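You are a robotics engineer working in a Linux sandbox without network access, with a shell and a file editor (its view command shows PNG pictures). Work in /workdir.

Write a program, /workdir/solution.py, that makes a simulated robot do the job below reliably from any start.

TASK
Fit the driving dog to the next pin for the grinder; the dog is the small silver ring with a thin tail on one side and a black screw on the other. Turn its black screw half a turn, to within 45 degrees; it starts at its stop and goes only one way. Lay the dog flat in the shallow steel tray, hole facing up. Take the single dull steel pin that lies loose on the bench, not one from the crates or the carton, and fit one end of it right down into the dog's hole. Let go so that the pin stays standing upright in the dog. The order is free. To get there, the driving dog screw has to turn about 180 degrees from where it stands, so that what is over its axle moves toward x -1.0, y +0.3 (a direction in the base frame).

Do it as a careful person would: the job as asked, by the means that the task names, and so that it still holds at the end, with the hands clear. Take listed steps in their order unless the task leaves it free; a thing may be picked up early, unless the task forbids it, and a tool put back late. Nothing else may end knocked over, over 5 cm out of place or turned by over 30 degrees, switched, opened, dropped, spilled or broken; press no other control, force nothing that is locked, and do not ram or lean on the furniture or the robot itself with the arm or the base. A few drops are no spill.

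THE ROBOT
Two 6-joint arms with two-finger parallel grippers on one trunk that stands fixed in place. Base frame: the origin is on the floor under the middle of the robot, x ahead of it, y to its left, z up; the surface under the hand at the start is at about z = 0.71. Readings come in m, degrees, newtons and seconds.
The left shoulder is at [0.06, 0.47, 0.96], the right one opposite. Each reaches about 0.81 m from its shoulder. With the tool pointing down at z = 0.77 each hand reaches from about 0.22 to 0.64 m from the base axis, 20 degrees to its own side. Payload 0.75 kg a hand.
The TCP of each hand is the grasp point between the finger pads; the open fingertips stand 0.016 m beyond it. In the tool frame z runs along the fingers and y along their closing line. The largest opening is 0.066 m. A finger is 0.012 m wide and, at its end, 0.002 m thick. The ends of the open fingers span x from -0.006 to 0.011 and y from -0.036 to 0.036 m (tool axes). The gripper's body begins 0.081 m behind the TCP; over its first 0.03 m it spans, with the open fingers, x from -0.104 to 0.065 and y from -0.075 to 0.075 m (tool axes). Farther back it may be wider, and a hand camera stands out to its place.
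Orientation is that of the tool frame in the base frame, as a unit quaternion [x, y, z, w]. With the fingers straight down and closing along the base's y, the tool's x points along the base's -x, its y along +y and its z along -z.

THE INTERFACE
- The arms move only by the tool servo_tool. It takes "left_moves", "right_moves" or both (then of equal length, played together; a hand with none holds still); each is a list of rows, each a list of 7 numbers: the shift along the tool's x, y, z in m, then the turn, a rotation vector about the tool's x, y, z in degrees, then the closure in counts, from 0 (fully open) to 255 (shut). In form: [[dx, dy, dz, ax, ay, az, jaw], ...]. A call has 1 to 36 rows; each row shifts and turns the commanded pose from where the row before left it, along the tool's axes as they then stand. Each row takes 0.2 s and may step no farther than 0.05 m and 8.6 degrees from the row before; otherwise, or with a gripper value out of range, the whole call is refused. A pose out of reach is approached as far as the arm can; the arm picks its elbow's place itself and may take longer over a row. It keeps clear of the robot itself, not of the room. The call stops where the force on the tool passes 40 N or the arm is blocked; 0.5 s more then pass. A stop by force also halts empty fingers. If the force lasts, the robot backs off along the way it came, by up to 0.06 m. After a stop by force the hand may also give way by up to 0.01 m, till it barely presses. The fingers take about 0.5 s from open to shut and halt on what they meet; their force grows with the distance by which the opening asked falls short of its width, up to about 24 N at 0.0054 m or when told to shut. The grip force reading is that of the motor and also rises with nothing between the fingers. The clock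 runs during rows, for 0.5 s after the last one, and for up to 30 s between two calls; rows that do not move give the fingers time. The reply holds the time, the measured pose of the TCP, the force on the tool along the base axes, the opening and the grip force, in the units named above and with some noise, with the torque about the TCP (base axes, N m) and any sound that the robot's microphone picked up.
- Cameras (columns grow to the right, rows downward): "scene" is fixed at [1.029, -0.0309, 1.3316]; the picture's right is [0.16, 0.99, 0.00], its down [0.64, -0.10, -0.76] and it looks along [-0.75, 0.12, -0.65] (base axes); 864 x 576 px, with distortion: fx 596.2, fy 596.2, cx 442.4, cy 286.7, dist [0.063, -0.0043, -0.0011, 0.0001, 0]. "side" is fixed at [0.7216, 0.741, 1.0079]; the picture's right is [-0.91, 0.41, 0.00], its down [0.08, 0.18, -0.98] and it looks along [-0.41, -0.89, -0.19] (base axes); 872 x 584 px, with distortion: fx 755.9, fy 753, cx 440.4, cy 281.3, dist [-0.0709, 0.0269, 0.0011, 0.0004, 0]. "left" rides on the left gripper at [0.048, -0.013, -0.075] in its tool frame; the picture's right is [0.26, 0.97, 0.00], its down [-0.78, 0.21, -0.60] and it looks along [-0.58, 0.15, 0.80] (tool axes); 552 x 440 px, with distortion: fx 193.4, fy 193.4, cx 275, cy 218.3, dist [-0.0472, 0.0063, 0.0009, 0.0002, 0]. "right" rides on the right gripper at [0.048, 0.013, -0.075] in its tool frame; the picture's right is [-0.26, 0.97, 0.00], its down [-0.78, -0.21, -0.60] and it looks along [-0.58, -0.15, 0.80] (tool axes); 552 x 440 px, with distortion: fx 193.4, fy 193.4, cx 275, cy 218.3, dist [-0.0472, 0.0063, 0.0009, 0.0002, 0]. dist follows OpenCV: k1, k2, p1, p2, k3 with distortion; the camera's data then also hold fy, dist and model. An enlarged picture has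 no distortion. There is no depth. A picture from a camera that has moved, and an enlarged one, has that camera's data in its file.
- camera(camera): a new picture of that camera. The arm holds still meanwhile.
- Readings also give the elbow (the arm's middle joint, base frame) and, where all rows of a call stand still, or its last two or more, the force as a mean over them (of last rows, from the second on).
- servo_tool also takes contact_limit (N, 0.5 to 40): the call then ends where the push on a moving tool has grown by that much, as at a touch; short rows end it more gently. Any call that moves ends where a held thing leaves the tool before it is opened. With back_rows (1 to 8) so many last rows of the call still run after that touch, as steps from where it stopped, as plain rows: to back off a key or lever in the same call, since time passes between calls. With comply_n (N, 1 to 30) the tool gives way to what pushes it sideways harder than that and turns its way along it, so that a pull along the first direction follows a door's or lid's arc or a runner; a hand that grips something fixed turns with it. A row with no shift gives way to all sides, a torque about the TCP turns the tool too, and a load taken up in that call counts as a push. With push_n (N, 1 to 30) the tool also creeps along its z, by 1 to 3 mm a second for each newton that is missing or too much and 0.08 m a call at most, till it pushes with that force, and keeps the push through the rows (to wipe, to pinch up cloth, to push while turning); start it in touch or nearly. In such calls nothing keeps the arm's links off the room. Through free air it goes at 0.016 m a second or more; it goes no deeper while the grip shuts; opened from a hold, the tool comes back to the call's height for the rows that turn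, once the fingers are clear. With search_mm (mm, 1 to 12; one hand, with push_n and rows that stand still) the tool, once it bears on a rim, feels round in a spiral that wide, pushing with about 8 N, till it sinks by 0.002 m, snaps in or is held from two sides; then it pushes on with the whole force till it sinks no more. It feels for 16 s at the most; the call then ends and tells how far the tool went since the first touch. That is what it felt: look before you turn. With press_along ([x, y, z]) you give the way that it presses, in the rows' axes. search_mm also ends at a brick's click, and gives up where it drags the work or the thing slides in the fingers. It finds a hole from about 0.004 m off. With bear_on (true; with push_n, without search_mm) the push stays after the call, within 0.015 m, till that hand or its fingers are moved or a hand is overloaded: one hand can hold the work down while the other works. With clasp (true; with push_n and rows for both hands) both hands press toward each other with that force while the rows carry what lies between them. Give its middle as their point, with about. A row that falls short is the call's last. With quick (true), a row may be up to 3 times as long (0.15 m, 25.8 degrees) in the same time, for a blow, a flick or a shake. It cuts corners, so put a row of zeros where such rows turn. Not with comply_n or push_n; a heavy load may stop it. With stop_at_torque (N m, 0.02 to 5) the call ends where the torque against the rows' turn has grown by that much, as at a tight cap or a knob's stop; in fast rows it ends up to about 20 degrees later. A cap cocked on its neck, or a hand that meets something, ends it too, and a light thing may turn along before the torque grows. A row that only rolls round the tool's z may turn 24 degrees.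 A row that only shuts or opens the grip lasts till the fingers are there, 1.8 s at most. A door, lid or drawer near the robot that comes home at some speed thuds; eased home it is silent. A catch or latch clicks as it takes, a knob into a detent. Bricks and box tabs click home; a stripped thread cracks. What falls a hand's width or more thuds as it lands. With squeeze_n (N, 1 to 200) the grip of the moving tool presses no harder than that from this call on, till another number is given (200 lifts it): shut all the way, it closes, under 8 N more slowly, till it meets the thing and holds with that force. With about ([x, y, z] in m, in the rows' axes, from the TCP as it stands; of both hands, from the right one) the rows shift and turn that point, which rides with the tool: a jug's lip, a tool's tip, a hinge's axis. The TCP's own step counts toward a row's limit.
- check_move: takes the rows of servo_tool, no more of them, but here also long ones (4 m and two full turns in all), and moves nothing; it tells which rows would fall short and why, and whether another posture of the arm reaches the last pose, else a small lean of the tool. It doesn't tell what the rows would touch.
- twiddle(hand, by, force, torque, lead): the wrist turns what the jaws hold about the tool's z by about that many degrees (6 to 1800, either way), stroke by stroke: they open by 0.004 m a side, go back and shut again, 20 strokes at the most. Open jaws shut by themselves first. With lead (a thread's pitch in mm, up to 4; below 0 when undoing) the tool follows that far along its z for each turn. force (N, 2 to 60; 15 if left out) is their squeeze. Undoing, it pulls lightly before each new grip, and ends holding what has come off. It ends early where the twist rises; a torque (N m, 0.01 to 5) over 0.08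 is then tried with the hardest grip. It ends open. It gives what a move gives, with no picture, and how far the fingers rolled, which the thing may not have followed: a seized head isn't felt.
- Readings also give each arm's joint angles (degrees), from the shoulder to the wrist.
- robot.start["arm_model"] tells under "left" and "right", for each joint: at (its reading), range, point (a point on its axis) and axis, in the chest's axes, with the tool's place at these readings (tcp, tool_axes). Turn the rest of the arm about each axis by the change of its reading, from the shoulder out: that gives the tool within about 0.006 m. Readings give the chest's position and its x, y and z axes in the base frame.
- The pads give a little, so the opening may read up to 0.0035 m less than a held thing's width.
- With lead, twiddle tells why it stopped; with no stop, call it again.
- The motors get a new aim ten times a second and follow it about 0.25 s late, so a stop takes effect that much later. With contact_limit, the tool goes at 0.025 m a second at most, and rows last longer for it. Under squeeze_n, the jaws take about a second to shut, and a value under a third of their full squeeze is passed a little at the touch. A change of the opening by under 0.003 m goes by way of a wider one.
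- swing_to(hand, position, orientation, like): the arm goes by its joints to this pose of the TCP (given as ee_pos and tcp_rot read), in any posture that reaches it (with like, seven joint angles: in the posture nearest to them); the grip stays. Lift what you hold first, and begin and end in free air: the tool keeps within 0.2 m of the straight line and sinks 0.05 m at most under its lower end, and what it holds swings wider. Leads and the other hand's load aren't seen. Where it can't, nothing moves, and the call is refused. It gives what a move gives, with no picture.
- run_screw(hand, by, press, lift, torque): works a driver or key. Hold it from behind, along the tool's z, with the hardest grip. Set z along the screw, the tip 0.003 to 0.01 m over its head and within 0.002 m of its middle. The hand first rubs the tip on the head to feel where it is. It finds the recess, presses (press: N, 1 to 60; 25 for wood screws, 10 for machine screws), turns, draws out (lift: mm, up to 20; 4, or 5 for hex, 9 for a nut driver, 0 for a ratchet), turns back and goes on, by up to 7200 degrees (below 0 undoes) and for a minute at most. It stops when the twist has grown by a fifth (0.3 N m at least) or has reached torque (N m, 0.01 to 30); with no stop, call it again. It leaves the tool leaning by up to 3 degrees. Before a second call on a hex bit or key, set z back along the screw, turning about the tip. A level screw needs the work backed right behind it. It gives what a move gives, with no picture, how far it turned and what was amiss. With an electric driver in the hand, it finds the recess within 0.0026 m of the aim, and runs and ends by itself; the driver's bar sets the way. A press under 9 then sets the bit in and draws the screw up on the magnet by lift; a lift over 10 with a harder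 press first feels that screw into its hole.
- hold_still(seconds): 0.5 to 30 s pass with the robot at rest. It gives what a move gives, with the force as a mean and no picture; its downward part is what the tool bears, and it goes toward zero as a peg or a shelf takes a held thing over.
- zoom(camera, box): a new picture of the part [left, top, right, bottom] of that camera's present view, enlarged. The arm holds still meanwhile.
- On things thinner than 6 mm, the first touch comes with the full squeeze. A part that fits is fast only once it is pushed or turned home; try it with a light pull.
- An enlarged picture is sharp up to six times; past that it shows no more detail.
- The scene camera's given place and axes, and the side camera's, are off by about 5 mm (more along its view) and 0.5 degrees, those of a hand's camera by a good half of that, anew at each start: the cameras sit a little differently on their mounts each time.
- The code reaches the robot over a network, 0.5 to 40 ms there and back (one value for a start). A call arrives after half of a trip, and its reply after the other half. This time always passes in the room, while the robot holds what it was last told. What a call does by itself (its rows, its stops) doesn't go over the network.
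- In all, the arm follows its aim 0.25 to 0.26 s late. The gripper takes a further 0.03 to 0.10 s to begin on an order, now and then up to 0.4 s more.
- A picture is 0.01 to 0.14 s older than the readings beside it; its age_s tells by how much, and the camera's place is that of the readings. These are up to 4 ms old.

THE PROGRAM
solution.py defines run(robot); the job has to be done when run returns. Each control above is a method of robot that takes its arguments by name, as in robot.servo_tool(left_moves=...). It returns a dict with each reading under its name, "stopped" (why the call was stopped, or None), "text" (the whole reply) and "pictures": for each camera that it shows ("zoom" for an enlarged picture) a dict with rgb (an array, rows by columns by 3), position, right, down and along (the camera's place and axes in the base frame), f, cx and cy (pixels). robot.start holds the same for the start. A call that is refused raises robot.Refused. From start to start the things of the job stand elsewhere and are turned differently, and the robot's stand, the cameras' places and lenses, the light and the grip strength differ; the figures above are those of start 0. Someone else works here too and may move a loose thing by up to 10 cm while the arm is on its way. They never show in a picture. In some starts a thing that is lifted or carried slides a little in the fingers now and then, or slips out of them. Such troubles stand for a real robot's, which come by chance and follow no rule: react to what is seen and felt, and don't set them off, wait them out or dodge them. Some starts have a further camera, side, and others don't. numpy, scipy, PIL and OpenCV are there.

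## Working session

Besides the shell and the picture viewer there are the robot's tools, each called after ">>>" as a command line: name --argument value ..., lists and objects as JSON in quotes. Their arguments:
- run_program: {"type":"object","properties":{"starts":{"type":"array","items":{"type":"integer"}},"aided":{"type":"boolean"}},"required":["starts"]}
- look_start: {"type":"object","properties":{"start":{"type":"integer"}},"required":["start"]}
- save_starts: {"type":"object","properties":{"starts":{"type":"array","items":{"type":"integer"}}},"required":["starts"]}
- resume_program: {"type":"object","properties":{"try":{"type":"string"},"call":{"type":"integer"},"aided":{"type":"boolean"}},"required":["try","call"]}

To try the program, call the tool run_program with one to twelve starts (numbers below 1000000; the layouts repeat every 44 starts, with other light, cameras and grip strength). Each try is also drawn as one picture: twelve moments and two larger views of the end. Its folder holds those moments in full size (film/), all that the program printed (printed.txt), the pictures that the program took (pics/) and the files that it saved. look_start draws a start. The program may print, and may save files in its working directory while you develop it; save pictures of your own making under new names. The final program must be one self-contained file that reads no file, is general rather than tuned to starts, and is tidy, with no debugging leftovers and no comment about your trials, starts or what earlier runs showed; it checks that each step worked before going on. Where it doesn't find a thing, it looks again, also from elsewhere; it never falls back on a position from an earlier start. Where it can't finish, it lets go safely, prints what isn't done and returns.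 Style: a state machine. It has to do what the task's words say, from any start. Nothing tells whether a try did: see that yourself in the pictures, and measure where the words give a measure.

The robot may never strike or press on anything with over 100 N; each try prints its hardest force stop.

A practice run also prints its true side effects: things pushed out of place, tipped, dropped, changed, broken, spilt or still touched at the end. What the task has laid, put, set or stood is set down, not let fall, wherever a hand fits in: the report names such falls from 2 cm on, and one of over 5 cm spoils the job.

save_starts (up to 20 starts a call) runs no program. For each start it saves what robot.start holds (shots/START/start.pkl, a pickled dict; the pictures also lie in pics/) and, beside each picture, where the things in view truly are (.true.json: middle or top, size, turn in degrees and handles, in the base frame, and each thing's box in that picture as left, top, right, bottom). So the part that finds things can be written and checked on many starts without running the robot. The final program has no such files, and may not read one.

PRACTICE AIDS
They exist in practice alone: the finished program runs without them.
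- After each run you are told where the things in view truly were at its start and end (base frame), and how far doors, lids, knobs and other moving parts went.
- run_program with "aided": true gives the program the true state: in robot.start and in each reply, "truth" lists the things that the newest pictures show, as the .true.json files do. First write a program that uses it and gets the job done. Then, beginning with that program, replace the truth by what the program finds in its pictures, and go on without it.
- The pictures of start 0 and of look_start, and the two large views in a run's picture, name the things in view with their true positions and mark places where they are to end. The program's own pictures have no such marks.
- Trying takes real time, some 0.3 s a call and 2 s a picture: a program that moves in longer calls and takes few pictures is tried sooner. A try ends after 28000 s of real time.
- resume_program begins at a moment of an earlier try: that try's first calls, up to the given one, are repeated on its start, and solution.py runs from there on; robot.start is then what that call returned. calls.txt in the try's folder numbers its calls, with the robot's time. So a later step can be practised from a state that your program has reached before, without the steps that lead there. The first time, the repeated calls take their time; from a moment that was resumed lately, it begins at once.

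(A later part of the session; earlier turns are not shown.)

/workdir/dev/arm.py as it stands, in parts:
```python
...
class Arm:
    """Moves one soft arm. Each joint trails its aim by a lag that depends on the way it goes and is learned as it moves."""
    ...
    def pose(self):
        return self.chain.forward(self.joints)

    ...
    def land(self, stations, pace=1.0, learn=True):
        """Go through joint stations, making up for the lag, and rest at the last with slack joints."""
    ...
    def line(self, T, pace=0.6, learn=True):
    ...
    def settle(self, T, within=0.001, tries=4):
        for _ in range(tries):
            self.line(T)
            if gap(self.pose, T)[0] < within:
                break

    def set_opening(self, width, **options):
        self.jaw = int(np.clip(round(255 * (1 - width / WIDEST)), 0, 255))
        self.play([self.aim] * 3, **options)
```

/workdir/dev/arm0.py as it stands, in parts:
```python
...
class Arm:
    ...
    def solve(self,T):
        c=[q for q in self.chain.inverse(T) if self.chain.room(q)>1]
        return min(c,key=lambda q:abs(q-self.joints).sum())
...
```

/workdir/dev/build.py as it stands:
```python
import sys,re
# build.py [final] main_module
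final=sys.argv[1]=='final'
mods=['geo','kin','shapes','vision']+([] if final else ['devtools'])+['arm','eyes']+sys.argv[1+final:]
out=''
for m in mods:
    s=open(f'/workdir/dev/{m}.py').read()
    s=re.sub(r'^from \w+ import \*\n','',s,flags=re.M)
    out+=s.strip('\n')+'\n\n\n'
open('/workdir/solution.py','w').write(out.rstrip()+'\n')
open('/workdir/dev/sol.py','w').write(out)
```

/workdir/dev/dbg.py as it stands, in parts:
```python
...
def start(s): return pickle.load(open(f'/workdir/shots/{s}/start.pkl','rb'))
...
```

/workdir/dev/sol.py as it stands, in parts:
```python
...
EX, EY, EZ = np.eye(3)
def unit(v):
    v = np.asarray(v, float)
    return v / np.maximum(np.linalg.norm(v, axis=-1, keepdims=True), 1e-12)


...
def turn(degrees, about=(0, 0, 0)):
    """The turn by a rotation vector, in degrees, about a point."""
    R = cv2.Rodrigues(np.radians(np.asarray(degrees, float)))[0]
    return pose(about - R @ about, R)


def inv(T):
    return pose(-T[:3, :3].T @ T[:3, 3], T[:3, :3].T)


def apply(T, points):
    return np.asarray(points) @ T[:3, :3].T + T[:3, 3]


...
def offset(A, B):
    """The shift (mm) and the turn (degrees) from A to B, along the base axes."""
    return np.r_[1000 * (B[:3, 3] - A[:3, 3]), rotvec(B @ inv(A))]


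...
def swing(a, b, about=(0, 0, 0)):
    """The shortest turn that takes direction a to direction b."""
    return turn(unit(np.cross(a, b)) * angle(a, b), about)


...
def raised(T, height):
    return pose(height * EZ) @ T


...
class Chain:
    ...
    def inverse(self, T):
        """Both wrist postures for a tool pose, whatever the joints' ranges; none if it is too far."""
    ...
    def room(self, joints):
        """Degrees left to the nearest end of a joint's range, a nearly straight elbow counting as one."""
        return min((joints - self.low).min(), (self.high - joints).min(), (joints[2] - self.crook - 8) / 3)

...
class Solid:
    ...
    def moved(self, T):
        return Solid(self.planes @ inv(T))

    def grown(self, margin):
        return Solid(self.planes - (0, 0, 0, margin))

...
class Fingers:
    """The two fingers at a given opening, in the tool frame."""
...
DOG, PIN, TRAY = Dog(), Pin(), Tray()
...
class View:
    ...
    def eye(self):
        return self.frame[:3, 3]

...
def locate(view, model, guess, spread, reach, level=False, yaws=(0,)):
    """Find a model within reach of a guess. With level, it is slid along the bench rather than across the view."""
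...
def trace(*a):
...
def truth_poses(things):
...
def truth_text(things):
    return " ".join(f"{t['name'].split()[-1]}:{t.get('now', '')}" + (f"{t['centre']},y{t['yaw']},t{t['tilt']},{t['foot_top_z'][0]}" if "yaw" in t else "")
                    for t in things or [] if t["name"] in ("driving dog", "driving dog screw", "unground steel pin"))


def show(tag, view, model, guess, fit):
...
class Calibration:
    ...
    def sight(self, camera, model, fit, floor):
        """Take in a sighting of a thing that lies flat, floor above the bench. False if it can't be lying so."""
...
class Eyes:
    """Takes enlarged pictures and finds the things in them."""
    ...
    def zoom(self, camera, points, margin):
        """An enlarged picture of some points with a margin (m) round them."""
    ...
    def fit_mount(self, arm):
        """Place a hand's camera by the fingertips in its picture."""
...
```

```bash
cd /workdir; cat dev/arm.py dev/eyes.py dev/devtools.py dev/exp1.py
```

```text
from vision import *

# --------------------------------------------------------------------------- arms

BENCH = 0.71
WIDEST = 0.066


class Setback(Exception):
    """A step did not work out; the state machine takes stock and goes on from what it finds."""


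class Arm:
    """Moves one soft arm. Each joint trails its aim by a lag that depends on the way it goes and is learned as it moves."""

    LAG = np.array([[-0.26, -1.3, -0.55, -0.33, -0.38, -0.22], [0.26, 0.6, 0.45, 0.33, 0.38, 0.22]])

    def __init__(self, robot, side):
        self.robot, self.side = robot, side
        self.chain = Chain(robot.start["arm_model"][side], np.array(robot.start["chest position"]))
        self.lag = self.LAG.copy()
        self.jaw = 0
        self.load = self.grasp = None
        self.read(robot.start)
        self.aim = self.joints.copy()
        self.mount = inv(self.pose) @ View.of(robot.start["pictures"][side]).frame

    @property
    def pose(self):
        return self.chain.forward(self.joints)

    @property
    def held(self):
        return self.pose @ self.grasp

    def as_read(self, joints):
        return self.chain.forward(joints - self.chain.bias)

    def read(self, reply):
        joints = np.array(reply[self.side + "_joint angles"], float)[Chain.MOVING]
        J = self.chain.jacobian(joints)[:3]
        finer = 1000 * (reply[self.side + "_ee_pos"] - self.as_read(joints)[:3, 3])
        self.joints = joints + J.T @ np.linalg.solve(J @ J.T + np.eye(3), finer)
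        self.opening = reply[self.side + "_opening"]
        self.reply = reply

    def play(self, stations, pace=1.0, **options):
        """Lead the aim through joint stations."""
        rows, last = [], self.as_read(self.aim)
        for station in stations:
            change = station - self.aim
            sweep = np.array([gap(self.as_read(self.aim + s * change), self.as_read(self.aim + (s + 0.2) * change))
                              for s in (0, 0.4, 0.8)]).max(axis=0) * 5
            count = int(max(sweep[0] / 0.03, sweep[1] / 6.5, abs(change).max() / 8) / pace) + 1
            for s in np.arange(1, count + 1) / count:
                here = self.as_read(self.aim + s * change)
                step, last = inv(last) @ here, here
                rows.append([float(v) for v in (*step[:3, 3], *rotvec(step))] + [self.jaw])
            self.aim = np.array(station)
        for first in range(0, len(rows), 36):
            self.read(self.robot.servo_tool(**{self.side + "_moves": rows[first:first + 36]}, **options))
            if self.reply["stopped"]:
                self.aim = self.joints.copy()
                raise Setback(f"the {self.side} arm was stopped: {self.reply['stopped']}")

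    def land(self, stations, pace=1.0, learn=True):
        """Go through joint stations, making up for the lag, and rest at the last with slack joints."""
        aims, before = [], self.joints
        for station in stations:
            way = np.clip((station - before) / 0.06, -1, 1)
            aims.append(station + self.lag.mean(axis=0) + way * (self.lag[1] - self.lag[0]) / 2)
            before = station
        self.play(aims + [aims[-1]] * 2 + [before + self.lag.mean(axis=0)], pace)
        if learn:
            self.lag += 0.6 * np.clip(before - self.joints, -0.6, 0.6) * [way < -0.9, way > 0.9] * (1, 1, 1, 0, 1, 0)

    def line(self, T, pace=0.6, learn=True):
        start, joints, stations = self.pose, self.joints, []
        distance, degrees = gap(start, T)
        count = int(max(distance / 0.012, degrees / 4)) + 1
        for s in np.r_[[0.25] * int(distance > 0.004), 1:count + 1] / count:
            joints = self.chain.follow(blend(start, T, s), joints)
            stations.append(joints)
        if min(self.chain.room(q) for q in stations) < min(0, self.chain.room(self.joints)) - 0.1:
            raise Setback(f"the {self.side} arm can't reach")
        self.land(stations, pace, learn)

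    def settle(self, T, within=0.001, tries=4):
        for _ in range(tries):
            self.line(T)
            if gap(self.pose, T)[0] < within:
                break

    def set_opening(self, width, **options):
        self.jaw = int(np.clip(round(255 * (1 - width / WIDEST)), 0, 255))
        self.play([self.aim] * 3, **options)
from arm import *

# --------------------------------------------------------------------------- looking


class Calibration:
    """A Kalman filter over the joints' biases, the scene camera's error, the bench's height and what rests on it."""

    SLOTS = {"left": slice(0, 6), "right": slice(6, 12), "scene": slice(12, 18), "bench": slice(18, 19),
             "dog": slice(19, 22), "pin": slice(22, 25), "tray": slice(25, 28)}
    JOINT_DOUBT = [1.5, 0.8, 1.2, 2.5, 2.0, 2.5]

    def __init__(self, arms, scene):
        self.arms, self.scene = arms, scene
        self.doubt = np.diag(np.array(self.JOINT_DOUBT * 2 + [9] * 3 + [0.6] * 3 + [2] + [300] * 9) ** 2)
        self.bench = BENCH
        self.resting = {}
        for side, arm in arms.items():
            H = np.zeros((3, len(self.doubt)))
            H[:, self.SLOTS[side]] = arm.chain.jacobian(arm.joints)[:3]
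            self.absorb(H, np.zeros(3), 36 * np.eye(3))

    def absorb(self, H, miss, noise):
        gain = self.doubt @ H.T @ np.linalg.inv(H @ self.doubt @ H.T + noise)
        keep = np.eye(len(gain)) - gain @ H
        self.doubt = keep @ self.doubt @ keep.T + gain @ noise @ gain.T
        change = {name: (gain @ miss)[slot] for name, slot in self.SLOTS.items()}
        for side, arm in self.arms.items():
            arm.chain.bias += change[side]
        self.scene.frame = pose(change["scene"][:3] / 1000) @ turn(change["scene"][3:], self.scene.eye) @ self.scene.frame
        self.bench += change["bench"][0] / 1000
        for name, T in self.resting.items():
            x, y, yaw = change[name]
            self.resting[name] = pose(np.array([x, y, change["bench"][0]]) / 1000) @ T @ turn(yaw * EZ)

    def forget(self, model):
        slot = self.SLOTS[model.name]
        self.doubt[slot], self.doubt[:, slot] = 0, 0
        self.doubt[slot, slot] = 300 ** 2 * np.eye(3)
        self.resting.pop(model.name, None)

    def sight(self, camera, model, fit, floor):
        """Take in a sighting of a thing that lies flat, floor above the bench. False if it can't be lying so."""
        place = fit.pose[:3, 3]
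        noise = 4 * fit.covariance + np.diag([0.8] * 3 + [0.4] * 3) ** 2
        if model is PIN:
            noise[3:, 3:] += 1e4 * np.outer(fit.pose[:3, 0], fit.pose[:3, 0])
        H = np.zeros((6, len(self.doubt)))
        if camera == "scene":
            ray = 1000 * (place - self.scene.eye)
            H[:, self.SLOTS[camera]] = np.block([[np.eye(3), np.radians(np.cross(np.eye(3), ray).T)],
                                                 [np.zeros((3, 3)), np.eye(3)]])
        else:
            arm = self.arms[camera]
            ray = 1000 * (place - (arm.pose @ arm.mount)[:3, 3])
            H[:, self.SLOTS[camera]] = arm.chain.jacobian(arm.joints, place)
        noise[:3, :3] += 0.008 ** 2 * np.outer(ray, ray)
        H[[0, 1, 5], self.SLOTS[model.name]] = -np.eye(3)
        H[2, self.SLOTS["bench"]] = -1
        for _ in range(2):
            fresh = flat(place[0], place[1], self.bench + floor + model.REST, heading(fit.pose[:3, 0]))
            miss = offset(fit.pose, self.resting.setdefault(model.name, fresh))
            surprise = miss @ np.linalg.solve(H @ self.doubt @ H.T + noise, miss)
            trace("   sight", camera, model.name, miss, round(surprise, 1))
            if surprise < 30:
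                self.absorb(H, miss, noise)
                return True
            self.forget(model)
        return False


class Eyes:
    """Takes enlarged pictures and finds the things in them."""

    def __init__(self, robot, arms):
        self.robot, self.arms = robot, arms
        self.wide = {name: View.of(robot.start["pictures"][name]) for name in ("scene", "left", "right")}
        self.calibration = Calibration(arms, self.wide["scene"])

    def frame(self, camera):
        return self.arms[camera].pose @ self.arms[camera].mount if camera in self.arms else self.wide[camera].frame

    def zoom(self, camera, points, margin):
        """An enlarged picture of some points with a margin (m) round them."""
        wide = self.wide[camera]
        wide.frame = self.frame(camera)
        pixels = wide.project(points)
        pad = margin * wide.focus / max((points.mean(axis=0) - wide.eye) @ wide.frame[:3, 2], 0.03)
        low, high = np.clip([pixels.min(axis=0) - pad, pixels.max(axis=0) + pad], 0, wide.size)
        size = wide.size * np.clip(((high - low) / wide.size).max(), 1 / 7, 0.99)
        low = np.clip((low + high - size) / 2, 0, wide.size - size)
        reply = self.robot.zoom(camera=camera, box=[int(v) for v in (*low, *(low + size))])
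        view = View.of(reply["pictures"]["zoom"])
        view.frame = wide.frame
        view.screens = [solid.grown(0.0008).moved(arm.pose) for arm in self.arms.values()
                        for solid in Fingers(arm.opening).solids]
        view.truth = reply.get("truth")  # dev
        return view

    def fit_mount(self, arm):
        """Place a hand's camera by the fingertips in its picture."""
        fingers = Fingers(arm.opening)
        view = self.zoom(arm.side, apply(arm.pose, fingers.bounds), 0.012)
        view.screens = []
        fit = locate(view, fingers, arm.pose, (3, 3, 3, 0.3, 0.3, 0.3), 0.01)
        show("fingers", view, fingers, arm.pose, fit)
        if fit.quality > 0.5:
            arm.mount = inv(fit.pose) @ view.frame
        return fit.quality > 0.5
# development aids; stripped from the final program
import os as _os, pickle as _pickle
np.set_printoptions(precision=2, suppress=True, linewidth=200)
_out = None
_count = [0]


def trace(*a):
    global _out
    if _os.path.basename(_os.getcwd()) == "dev":
        return
    if _out is None:
        _out = open("out.txt", "w", buffering=1)
    print(*a, file=_out)


def truth_poses(things):
    T = {}
    things = {t["name"] + ("" if "centre" in t else "_top"): t for t in things or []}
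    if "driving dog" in things:
        t = things["driving dog"]
        T["dog"] = flat(*t["centre"], t["yaw"]) @ pose((0.0165, 0, 0))
    if "unground steel pin" in things:
        t = things["unground steel pin"]
        T["pin"] = flat(*t["centre"], t["yaw"])
    if "steel tray" in things:
        t = things["steel tray"]
        T["tray"] = flat(*t["centre"][:2], 0.735, t["yaw"])
    return T


def truth_text(things):
    return " ".join(f"{t['name'].split()[-1]}:{t.get('now', '')}" + (f"{t['centre']},y{t['yaw']},t{t['tilt']},{t['foot_top_z'][0]}" if "yaw" in t else "")
                    for t in things or [] if t["name"] in ("driving dog", "driving dog screw", "unground steel pin"))


def show(tag, view, model, guess, fit):
    _count[0] += 1
    _os.makedirs("v", exist_ok=True)
    name = f"v/{_count[0]:03d}_{tag.replace(' ', '_')}"
    trace(f"  [{_count[0]}] {tag} q={fit.quality:.2f} seen={fit.seen:.2f} off", offset(guess, fit.pose).round(1))
    im = (255 * (np.clip(view.image[..., ::-1], 0, 255) / 255.) ** 0.7).astype(np.uint8).copy()
    for p in view.outline(model, fit.pose)[1]:
        cv2.circle(im, tuple(int(x) for x in np.round(p * 16)), 14, (0, 0, 255), -1, cv2.LINE_AA, 4)
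    cv2.imwrite(name + ".jpg", im)
    _pickle.dump(dict(png=cv2.imencode(".png", view.image.astype(np.uint8))[1], frame=view.frame, focus=view.focus, centre=view.centre,
                      lens=view.lens, screens=[s.planes for s in view.screens], guess=guess, fit=tuple(fit),
                      truth=getattr(view, "truth", None)), open(name + ".pkl", "wb"))
def dog_grasp(tilt, az=0):
    return turn(az*EZ) @ turn((180 - tilt) * EY)
def lowest(G, pts): return apply(G, pts)[:,2].min()
def run(robot):
    arms={s:Arm(robot,s) for s in ('left','right')}; E=Eyes(robot,arms); C=E.calibration
    A,B=arms['right'],arms['left']
    for a in (A,B): E.fit_mount(a)
    def tt(tag,a=A): trace(tag,'t',a.reply['time'],'open',a.opening,a.reply[a.side+'_grasp_force'],'F',a.reply[a.side+'_wrist_force'],a.reply[a.side+'_torque'],truth_text(a.reply['truth']))
    def go(a,T):
        c=[q for q in a.chain.inverse(T) if a.chain.room(q)>1]; a.land([min(c,key=lambda q:abs(q-a.joints).sum())])
    def look(a,m,G,rest=True,sp=(8,8,8,3,3,3)):
        if m is PIN: sp=sp[:3]+(.01,)+sp[4:]
        v=E.zoom(a.side,apply(G,m.bounds),0.012); f=locate(v,m,G,sp,0.02); show(a.side+' '+m.name,v,m,G,f)
        rel=inv(a.pose)@f.pose
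        if rest: C.sight(a.side,m,f,0); trace('bias',a.chain.bias)
        return a.pose@rel
    T=truth_poses(robot.start['truth'])
    for m in (DOG,TRAY):
        v=E.zoom('scene',apply(T[m.name],m.bounds),0.03); f=locate(v,m,T[m.name],(15,15,15,.7,.7,3),0.03); show('scene '+m.name,v,m,T[m.name],f); C.sight('scene',m,f,0)
    go(B,pose((0.35,0.3,0.95))@turn(180*EY))
    D=C.resting['dog']
    g=dog_grasp(40)@pose((-0.0025,0,-0.009)); g=raised(g,-0.007+0.0015-lowest(g,Fingers.TIP))
    go(A,raised(D@g,0.07)); D=look(A,DOG,D)
    A.set_opening(0.05)
    A.settle(raised(D@g,0.025)); D=look(A,DOG,D)
    A.settle(D@g); trace('miss',offset(A.pose,D@g),A.lag); D=look(A,DOG,D,False); tt('at')
    A.set_opening(0); tt('shut'); D=look(A,DOG,D,False); A.grasp=inv(A.pose)@D
    E.zoom('scene',apply(D,DOG.bounds),0.02)
    A.line(raised(A.pose,0.05)); tt('lift');  D=look(A,DOG,A.held,False); A.grasp=inv(A.pose)@D
    M=flat(0.42,0,0.80,90)@turn(-25*EY)
    go(A,M@inv(A.grasp)); D=look(A,DOG,A.held,False); A.grasp=inv(A.pose)@D
    def head(D,roll,back=0): return D@pose((0.0245+0.016+back,0,0))@turn(-90*EY)@turn((180+roll)*EZ)@pose((-0.0028,0,0))
    go(B,raised(head(D,-90,0.06),0.05)); B.line(head(D,-90,0.05)); trace(A.joints,B.joints)
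    D=look(B,DOG,A.held,False)
    B.set_opening(0.035)
    B.settle(head(D,-90,0.018)); D=look(B,DOG,D,False);tt('near',B)
    B.settle(head(D,-90)); D=look(B,DOG,D,False);tt('at',B); trace(offset(B.pose,head(D,-90)),B.reply['text'][-300:])
    B.settle(head(D,-90),0.0005)
    E.zoom('scene',apply(D,DOG.bounds),0.02)
    B.set_opening(0);tt('shut',B)
    B.grasp=inv(B.pose)@D
    for roll in (-45,0,45,90):
        B.line(head(D,roll),learn=False);tt(f'roll{roll}',B); A.read(B.reply); look(B,DOG,D,False)
        E.zoom('scene',apply(D,DOG.bounds),0.02)
    B.set_opening(0.035);tt('open',B)
    B.line(head(D,90,0.05));tt('back',B)
    look(A,DOG,A.held,False)
```

```bash
cd /workdir; cat runs/011_start7/out.txt | cut -c1-260; ls runs/011_start7; cat dev/dbg.py dev/t3.py; cat mont.py
```

```text
  [1] fingers q=0.74 seen=1.00 off [ 0.2  0.  -1.8 -0.1  0.1  0.2]
  [2] fingers q=0.73 seen=1.00 off [ 4.3  1.4  0.8  0.   0.  -0.1]
  [3] scene dog q=0.73 seen=1.00 off [-5.3  1.1 -1.   0.1 -0.3 -0.5]
   sight scene dog [ 0.    0.    0.99 -0.11  0.32  0.  ] 0.1
  [4] scene tray q=0.77 seen=1.00 off [-6.3 -0.6  2.8 -0.8 -0.6 -0.5]
   sight scene tray [ 0.    0.   -2.82  0.82  0.64 -0.  ] 2.0
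  [5] right dog q=0.76 seen=0.97 off [11.9 -3.4 -0.7 -1.8 -1.9  3.7]
   sight right dog [-11.87   3.4    0.71   1.83   1.93  -3.69] 2.9
bias [-0.3  -0.15  0.03  1.29 -0.04  2.67]
  [6] right dog q=0.67 seen=1.00 off [ 0.4  0.1 -0.  -0.1 -0.1 -0.1]
   sight right dog [-0.61 -0.24  0.07  0.07  0.1   0.03] 0.1
bias [-0.33 -0.17  0.09  1.21 -0.18  2.7 ]
miss [ 0.04 -0.08  0.17  0.02 -0.31  0.18] [[-0.26 -1.33 -0.28 -0.33 -0.38 -0.22]
 [ 0.18  0.52  0.62  0.33  0.06  0.22]]
  [7] right dog q=0.75 seen=1.00 off [-0.1 -0.5 -0.   0.   0.   0.1]
at t 20.9 open 0.05 0.1 F [1.5, 1.9, -3.9] [0.0, -0.02, 0.02] screw:0.0 dog:[0.386, -0.013, 0.717],y45.0,t0,0.71 pin:[0.382, -0.183, 0.716],y44.0,t0,0.71
shut t 22.6 open 0.0328 32.7 F [0.6, -1.6, -0.8] [0.12, 0.19, 0.27] screw:0.0 dog:[0.386, -0.013, 0.717],y45.0,t0,0.71 pin:[0.382, -0.183, 0.716],y44.0,t0,0.71
  [8] right dog q=0.71 seen=0.92 off [-0.2 -0.1  0.  -0.1  0.2  0. ]
lift t 26.4 open 0.0328 32.9 F [0.2, -2.9, -2.6] [0.29, 0.04, 0.25] screw:0.0 dog:[0.384, -0.016, 0.76],y45.0,t1,0.752 pin:[0.382, -0.183, 0.716],y44.0,t0,0.71
  [9] right dog q=0.77 seen=0.93 off [-0.1 -0.1  0.1 -0.  -0.  -0. ]
  [10] right dog q=0.73 seen=0.91 off [-0.1  0.  -1.4 -0.3 -1.3  3.2]
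[ 38.33  47.16  91.93 -80.21 -46.23  42.9 ] [ 31.2   37.04 107.32 104.13  50.46 -53.1 ]
  [11] left dog q=0.54 seen=0.95 off [10.3  1.   7.4 -1.   4.2  4.5]
  [12] left dog q=0.63 seen=0.95 off [-0.7 -1.  -0.5 -1.4 -0.7 -2.1]
near t 40.4 open 0.035 0.2 F [-1.0, 0.3, -1.5] [-0.15, 0.06, -0.02] screw:0.0 dog:[0.42, -0.016, 0.79],y94.0,t24,0.77 pin:[0.382, -0.183, 0.716],y44.0,t0,0.71
  [13] left dog q=0.58 seen=0.95 off [-0.4  0.2 -0.2  0.  -0.  -0.1]
at t 46.5 open 0.035 0.0 F [-0.8, 0.0, 0.2] [0.3, -0.04, 0.07] screw:0.0 dog:[0.42, -0.016, 0.791],y94.0,t24,0.77 pin:[0.382, -0.183, 0.716],y44.0,t0,0.71
[-0.41  0.34  0.89  0.03 -0.12 -0.15] : 0.0325
right_grasp_force: 32.5
right_joint angles: [38.4, 47.1, 0.0, 92.0, -80.2, -46.3, 42.9]
right_elbow: [0.2641, -0.3082, 1.121]
left joints allow a turn about the tool's z of: [120.0, -220.0]
chest position: [-0.0001, -0.0, 0.96]
chest axes: [[1.0, 0.0, 0.0], [0.0, 1.0, 0.0], [0.0, 0.0, 1.0]]
shut t 52.5 open 0.0112 33.2 F [-3.5, 2.5, -0.5] [0.2, -0.04, 0.2] screw:0.0 dog:[0.42, -0.016, 0.791],y94.0,t23,0.771 pin:[0.382, -0.183, 0.716],y44.0,t0,0.71
roll-45 t 56.2 open 0.0112 33.1 F [2.7, -1.3, -4.3] [-0.48, 0.04, -0.2] screw:45.3 dog:[0.42, -0.016, 0.791],y94.0,t23,0.771 pin:[0.382, -0.183, 0.716],y44.0,t0,0.71
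  [14] left dog q=0.68 seen=0.67 off [ 0.1 -0.4 -0.4 -1.  -0.1  0.1]
roll0 t 60.6 open 0.0112 33.2 F [4.2, -4.8, -5.0] [-0.36, 0.01, 0.0] screw:90.8 dog:[0.421, -0.017, 0.791],y94.0,t23,0.771 pin:[0.382, -0.183, 0.716],y44.0,t0,0.71
  [15] left dog q=0.73 seen=0.72 off [ 0.3 -0.7 -0.1 -1.2 -0.   0.2]
calls.txt
film
film.png
out.txt
pics
printed.txt
solution.py
v
from vision import *
import pickle,json,glob,time
np.set_printoptions(precision=2,suppress=True,linewidth=200)
def start(s): return pickle.load(open(f'/workdir/shots/{s}/start.pkl','rb'))
def truth_poses(things):
    T={}
    for t in things:
        if 'centre' not in t: continue
        if t['name']=='driving dog': T['dog']=flat(*t['centre'],t['yaw'])@pose((0.0165,0,0))
        if t['name']=='unground steel pin': T['pin']=flat(*t['centre'],t['yaw'])
        if t['name']=='steel tray': T['tray']=flat(*t['centre'][:2],0.735,t['yaw'])
    return T
def truth(s): return truth_poses([t for f in glob.glob(f'/workdir/shots/{s}/pics/*.true.json') for t in json.load(open(f))['things']])
def draw(view,items,scale=1,g=0.7,text=''):
    im=(255*(np.clip(view.image[...,::-1],0,255)/255.)**g).astype(np.uint8)
    im=cv2.resize(im,None,fx=scale,fy=scale,interpolation=cv2.INTER_CUBIC)
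    for k,(m,T) in enumerate(items):
        for p in view.outline(m,T)[1]:
            cv2.circle(im,tuple(np.round(((p+.5)*scale-.5)*16).astype(int)),14,[(0,0,255),(0,255,0),(255,100,0),(0,255,255)][k%4],-1,cv2.LINE_AA,4)
    cv2.putText(im,text,(3,14),0,0.5,(0,255,255),1)
    return im
def sheet(ims,cols,name='a',w=None):
    if w: ims=[cv2.resize(i,None,fx=w/i.shape[1],fy=w/i.shape[1],interpolation=cv2.INTER_AREA) for i in ims]
    h=max(i.shape[0] for i in ims);w=max(i.shape[1] for i in ims)
    ims=[cv2.copyMakeBorder(i,0,h-i.shape[0],0,w-i.shape[1],0) for i in ims]
    while len(ims)%cols: ims.append(np.zeros_like(ims[0]))
    cv2.imwrite(f'/workdir/pics/{name}.png',np.vstack([np.hstack(ims[i:i+cols]) for i in range(0,len(ims),cols)]))
def pic(path):
    p=json.load(open(path[:-4]+'.json'));p['rgb']=cv2.imread(path)[...,::-1];return View.of(p)
def crop(v,m,T,im,scale,mar=15):
    P=v.outline(m,T)[1];a=np.maximum(P.min(0)-mar,0)*scale;b=(P.max(0)+mar)*scale
    return im[int(a[1]):int(b[1]),int(a[0]):int(b[0])]
def shape_fit(make,p0,sig,items,spread,widths=(5,4,3,2,1.5,1,1,1)):
    """items: (view, pose, group, arg); one 6-dof correction a group"""
    p=np.array(p0,float);G=sorted({i[2] for i in items});D={g:np.zeros(6) for g in G};n=len(p)
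    mk=lambda d: pose(d[:3]/1000)@turn(d[3:])
    for w in widths:
        N=n+6*len(G);H=np.diag(np.r_[1/np.array(sig,float)**2,np.tile(1/np.array(spread,float)**2,len(G))]);b=-H@np.r_[p-p0,np.concatenate([D[g] for g in G])];Q=[]
        for v,T0,g,arg in items:
            T=T0@mk(D[g]);m=make(p,arg);eye=apply(inv(T),v.eye);E=m.edges(eye)[:,:3]
            pts,px,nr,_=v.outline(m,T);idx=[np.argmin(((E-x)**2).sum(1)) for x in pts]
            where,sure=v.crossings(px,nr,int(2.5*w+1),1.8 if w>2 else 1.0)
            pull=sure*np.exp(-.5*(where/w)**2);Q.append(pull.max(1).mean());pull=pull**2/((pull**2).sum(1,keepdims=True)+.08)
            J=np.zeros((len(pts),N))
            for k in range(n):
                q=p.copy();q[k]+=.02;J[:,k]=((v.project(apply(T,make(q,arg).edges(eye)[idx,:3]))-px)*nr).sum(1)/.02
            for k in range(6):
                J[:,n+6*G.index(g)+k]=((v.project(apply(T0@mk(D[g]+.05*np.eye(6)[k]),pts))-px)*nr).sum(1)/.05
            H+=(J.T*pull.sum(1))@J;b+=J.T@(pull*where).sum(1)
        s=np.linalg.solve(H,b);p+=s[:n]
        for i,g in enumerate(G): D[g]+=s[n+6*i:n+6*i+6]
    print('p',p,'\nsd',np.sqrt(np.diag(np.linalg.inv(H)))[:n]*.4,'Q',np.mean(Q))
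    return p,D
from dbg import *
import sys
cv2.setNumThreads(1)
for s in range(int(sys.argv[1]),48,2):
    v=View.of(start(s)['pictures']['scene']);tr=truth(s);out=f'{s:2d}'
    for m in (DOG,PIN,TRAY):
        t0=time.time()
        z=0.71+m.REST
        f=v.flattened(DOWNWARD,np.array([0.47,0,z]),(0.42,0.62),0.0015)
        G=[flat(x,y,z,a) for x in (0.27,0.47,0.67) for y in (-0.4,-0.2,0,0.2,0.4) for a in np.arange(0,m.period,m.yaw_step)]
        R=search(f,m,G,0.1,2000,0.8)
        good=[r for r in R if np.linalg.norm((r[1]-tr[m.name])[:3,3])<0.03]
        bad=[r for r in R if np.linalg.norm((r[1]-tr[m.name])[:3,3])>=0.05]
        if good:
            g=good[0];e=(heading(g[1][:3,0])-heading(tr[m.name][:3,0])+m.period/2)%m.period-m.period/2
            out+=f' | {m.name} {g[0]:.2f} vs {bad[0][0]:.2f} {"!!" if g[0]<bad[0][0] else "  "} d={np.linalg.norm((g[1]-tr[m.name])[:3,3])*1000:2.0f} a={e:4.0f}'
        else: out+=f' | {m.name} none'
    print(out,f'{time.time()-t0:.1f}s',flush=True)
import sys,cv2,numpy as np
# usage: mont.py out cols width files...
out,cols,w=sys.argv[1],int(sys.argv[2]),int(sys.argv[3])
import os
g=float(os.environ.get('G',1))
ims=[]
for f in sys.argv[4:]:
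    im=cv2.imread(f); s=w/im.shape[1]; im=cv2.resize(im,None,fx=s,fy=s,interpolation=cv2.INTER_AREA if s<1 else cv2.INTER_CUBIC)
    if g!=1: im=(255*(im/255.)**g).astype(np.uint8)
    cv2.putText(im,'/'.join(f.split('/')[-3::2]) if os.environ.get('L') else f.split('/')[-1],(3,12),0,0.4,(0,255,255),1); ims.append(im)
h=max(i.shape[0] for i in ims)
ims=[cv2.copyMakeBorder(i,0,h-i.shape[0],0,max(0,w-i.shape[1]),0)[:,:w] for i in ims]
while len(ims)%cols: ims.append(np.zeros_like(ims[0]))
cv2.imwrite(out,np.vstack([np.hstack(ims[i:i+cols]) for i in range(0,len(ims),cols)]))
```

View /workdir/start0/pics/000_scene.png

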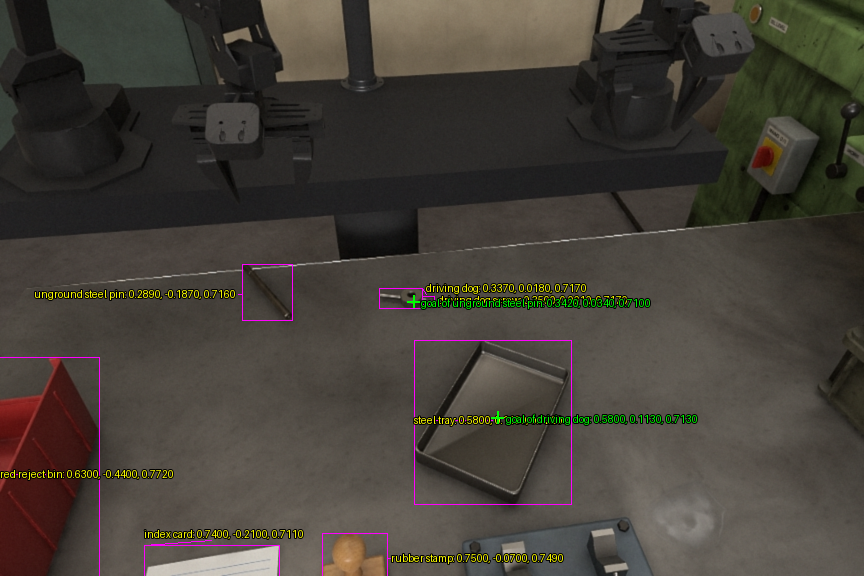

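```bash
cd /workdir/dev; cat > exp2.py <<'EOF'
def lowest(G, pts): return apply(G, pts)[:,2].min()
def run(robot):
    arms={s:Arm(robot,s) for s in ('left','right')}; E=Eyes(robot,arms); C=E.calibration
    A,B=arms['right'],arms['left']
    for a in (A,B): E.fit_mount(a)
    def tt(tag,a=A): trace(tag,'t',a.reply['time'],'open',a.opening,a.reply[a.side+'_grasp_force'],'F',a.reply[a.side+'_wrist_force'],truth_text(a.reply['truth']))
    def go(a,T):
        c=[q for q in a.chain.inverse(T) if a.chain.room(q)>1]; trace('go',a.chain.inverse(T)); a.land([min(c,key=lambda q:abs(q-a.joints).sum())],0.7)
    def look(a,m,G,rest=True,sp=(8,8,8,3,3,3)):
        if m is PIN: sp=sp[:3]+(.01,)+sp[4:]
        v=E.zoom(a.side,apply(G,m.bounds),0.012); f=locate(v,m,G,sp,0.02); show(a.side+' '+m.name,v,m,G,f)
        rel=inv(a.pose)@f.pose
        if rest: C.sight(a.side,m,f,0); trace('bias',a.chain.bias)
        return a.pose@rel
    T=truth_poses(robot.start['truth'])
    for m in (DOG,TRAY,PIN):
        v=E.zoom('scene',apply(T[m.name],m.bounds),0.03); f=locate(v,m,T[m.name],(15,15,15,.7 if m is not PIN else .01,.7,3),0.03); show('scene '+m.name,v,m,T[m.name],f); C.sight('scene',m,f,0)
    D=C.resting['dog']
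    go(B,pose(D[:3,3]+(-0.05,0.16,0.12))@turn(-60*EZ)@turn(160*EY)); look(B,DOG,D)
    P=C.resting['pin']@turn(180*EZ)
    # pin frame: +x is the end that goes in
    g=pose((0.008,0,0))@turn(180*EZ)@turn((180+30)*EY)@pose((-0.0025,0,-0.009)); g=raised(g,-0.006+0.001-lowest(g,Fingers.TIP))
    go(A,raised(P@g,0.07)); P=look(A,PIN,P@turn(180*EZ))@turn(180*EZ)
    A.set_opening(0.035)
    A.settle(raised(P@g,0.025)); look(A,PIN,P@turn(180*EZ)); P=C.resting['pin']@turn(180*EZ)
    A.settle(P@g); trace('miss',offset(A.pose,P@g)); tt('at')
    A.set_opening(0); tt('shut'); A.grasp=inv(A.pose)@P; look(A,PIN,P,False)
    E.zoom('scene',apply(P,PIN.bounds),0.0)
    A.line(raised(A.pose,0.13)); tt('lift');  look(A,PIN,A.held,False)
    D=C.resting['dog']
    def upright(top,az,h): return pose(top+(0,0,0.075+h))@turn(az*EZ)@turn(90*EY)
    az=55+180
    go(A,upright(D[:3,3]+(0,0,0.007),az,0.04)@inv(A.grasp)); tt('over')
    A.settle(upright(D[:3,3]+(0,0,0.007),az,0.012)@inv(A.grasp)); tt('over')
    def measure(D):
        I=np.zeros((3,3));b=np.zeros(3); N=np.eye(3)*1e-3; Pn=A.held; N-=1e-3*np.outer(Pn[:3,0],Pn[:3,0])
        for cam in ('right','left','scene'):
            v=E.zoom(cam,np.vstack([apply(D,DOG.bounds),apply(Pn,[(0.03,0,0),(0.075,0,0)])]),0.012)
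            fp=locate(v,PIN,Pn,(5,5,5,.01,2,2),0.015); show(cam+' pin',v,PIN,Pn,fp)
            v.screens.append(PIN.solids[0].grown(0.0005).moved(fp.pose))
            fd=locate(v,DOG,D,(5,5,5,1,1,5),0.015); show(cam+' dog',v,DOG,D,fd)
            d=apply(fd.pose,(0,0,0.007))-apply(fp.pose,(0.075,0,0)); r=fd.pose[:3,3]-v.eye; L=np.linalg.norm(r); r/=L
            W=(np.eye(3)-np.outer(r,r))/(0.0001+L/v.focus[0])**2+np.outer(r,r)/(0.03*L)**2
            trace('    d',1000*d,'ray',r,L); I+=W;b+=W@d
            n=unit(np.cross(fp.pose[:3,0],fp.pose[:3,3]-v.eye)); N+=np.outer(n,n)
        d=np.linalg.solve(I,b); ax=np.linalg.eigh(N)[1][:,0]; ax*=-np.sign(ax[2]); trace('  fused',1000*d,'lean',np.degrees(ax[:2]),'believed',np.degrees(Pn[:2,0]))
        tip=apply(Pn,(0.075,0,0)); A.grasp=inv(A.pose)@swing(Pn[:3,0],ax,tip)@Pn
        D=D.copy();D[:3,3]=tip+d-(0,0,0.007);return D
    for off in ((0,0),(0.001,0),(0,0.0015),(-0.002,0),(0,-0.003)):
        D=measure(D); top=D[:3,3]+(*off,0.007)
        for h in (0.008,0.004,0.001,-0.002,-0.005,-0.009):
            Tg=upright(top,az,h)@inv(A.grasp)
            A.settle(Tg,0.0004) if h>0.003 else A.line(Tg,learn=h>0)
            trace('h',h,'tip',1000*(apply(A.held,(0.075,0,0))-D[:3,3]-(0,0,0.007)));tt('   ')
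        E.zoom('left',apply(D,DOG.bounds),0.005)
        A.line(raised(A.pose,0.008),learn=False);A.line(upright(top,az,0.012)@inv(A.grasp));tt('up')
EOF
python3 build.py exp2
```

```text
(no output)
```

>>> run_program --starts '[7]' --aided true

```text
start 7: the program ran to its end; ended at 154 s after 117 calls; force stops 0; side effects: blank is still touched; picture: runs/012_start7/film.png
truly, at the start (base frame, m): driving dog screw middle [0.418, 0.019, 0.717], turned to 0.0 degrees (shut 0.0, open 450.0); driving dog middle [0.386, -0.013, 0.717], turned 45.0 degrees; steel tray top [0.596, 0.0, 0.713], turned -107.0 degrees; unground steel pin middle [0.382, -0.183, 0.716], turned 44.0 degrees; driving dog bore top [0.398, -0.001, 0.71], turned 25.0 degrees; steel tray middle [0.596, 0.0, 0.722], turned -107.0 degrees; tool drawer middle [0.415, -0.1, 0.607], slid to 0.0 (shut 0.0, open 0.3)
truly, at the end (base frame, m): driving dog screw middle [0.421, 0.021, 0.717], turned to 0.0 degrees (shut 0.0, open 450.0); driving dog middle [0.388, -0.01, 0.717], turned 45.0 degrees; steel tray top [0.596, 0.0, 0.713], turned -107.0 degrees; unground steel pin middle [0.402, -0.002, 0.809], turned 53.0 degrees; driving dog bore top [0.4, 0.001, 0.71], turned 25.0 degrees; steel tray middle [0.596, 0.0, 0.722], turned -107.0 degrees; tool drawer middle [0.415, -0.1, 0.607], slid to 0.0 (shut 0.0, open 0.3); supplies drawer middle [0.415, 0.4, 0.607], slid to 0.0 (shut 0.0, open 0.3); rubber stamp middle [0.75, -0.02, 0.749], turned 90.0 degrees; index card middle [0.74, -0.16, 0.711], turned -90.0 degrees
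truly, parts that move: driving dog screw turns from 0 (shut) to 450 (open) degrees: 0 at the start, 0 to 0 on the way, 0 at the end; tool drawer slides from 0 (shut) to 300 (open) mm: 0 at the start, 0 to 0 on the way, 0 at the end; supplies drawer slides from 0 (shut) to 300 (open) mm: 0 at the start, 0 to 0 on the way, 0 at the end
```

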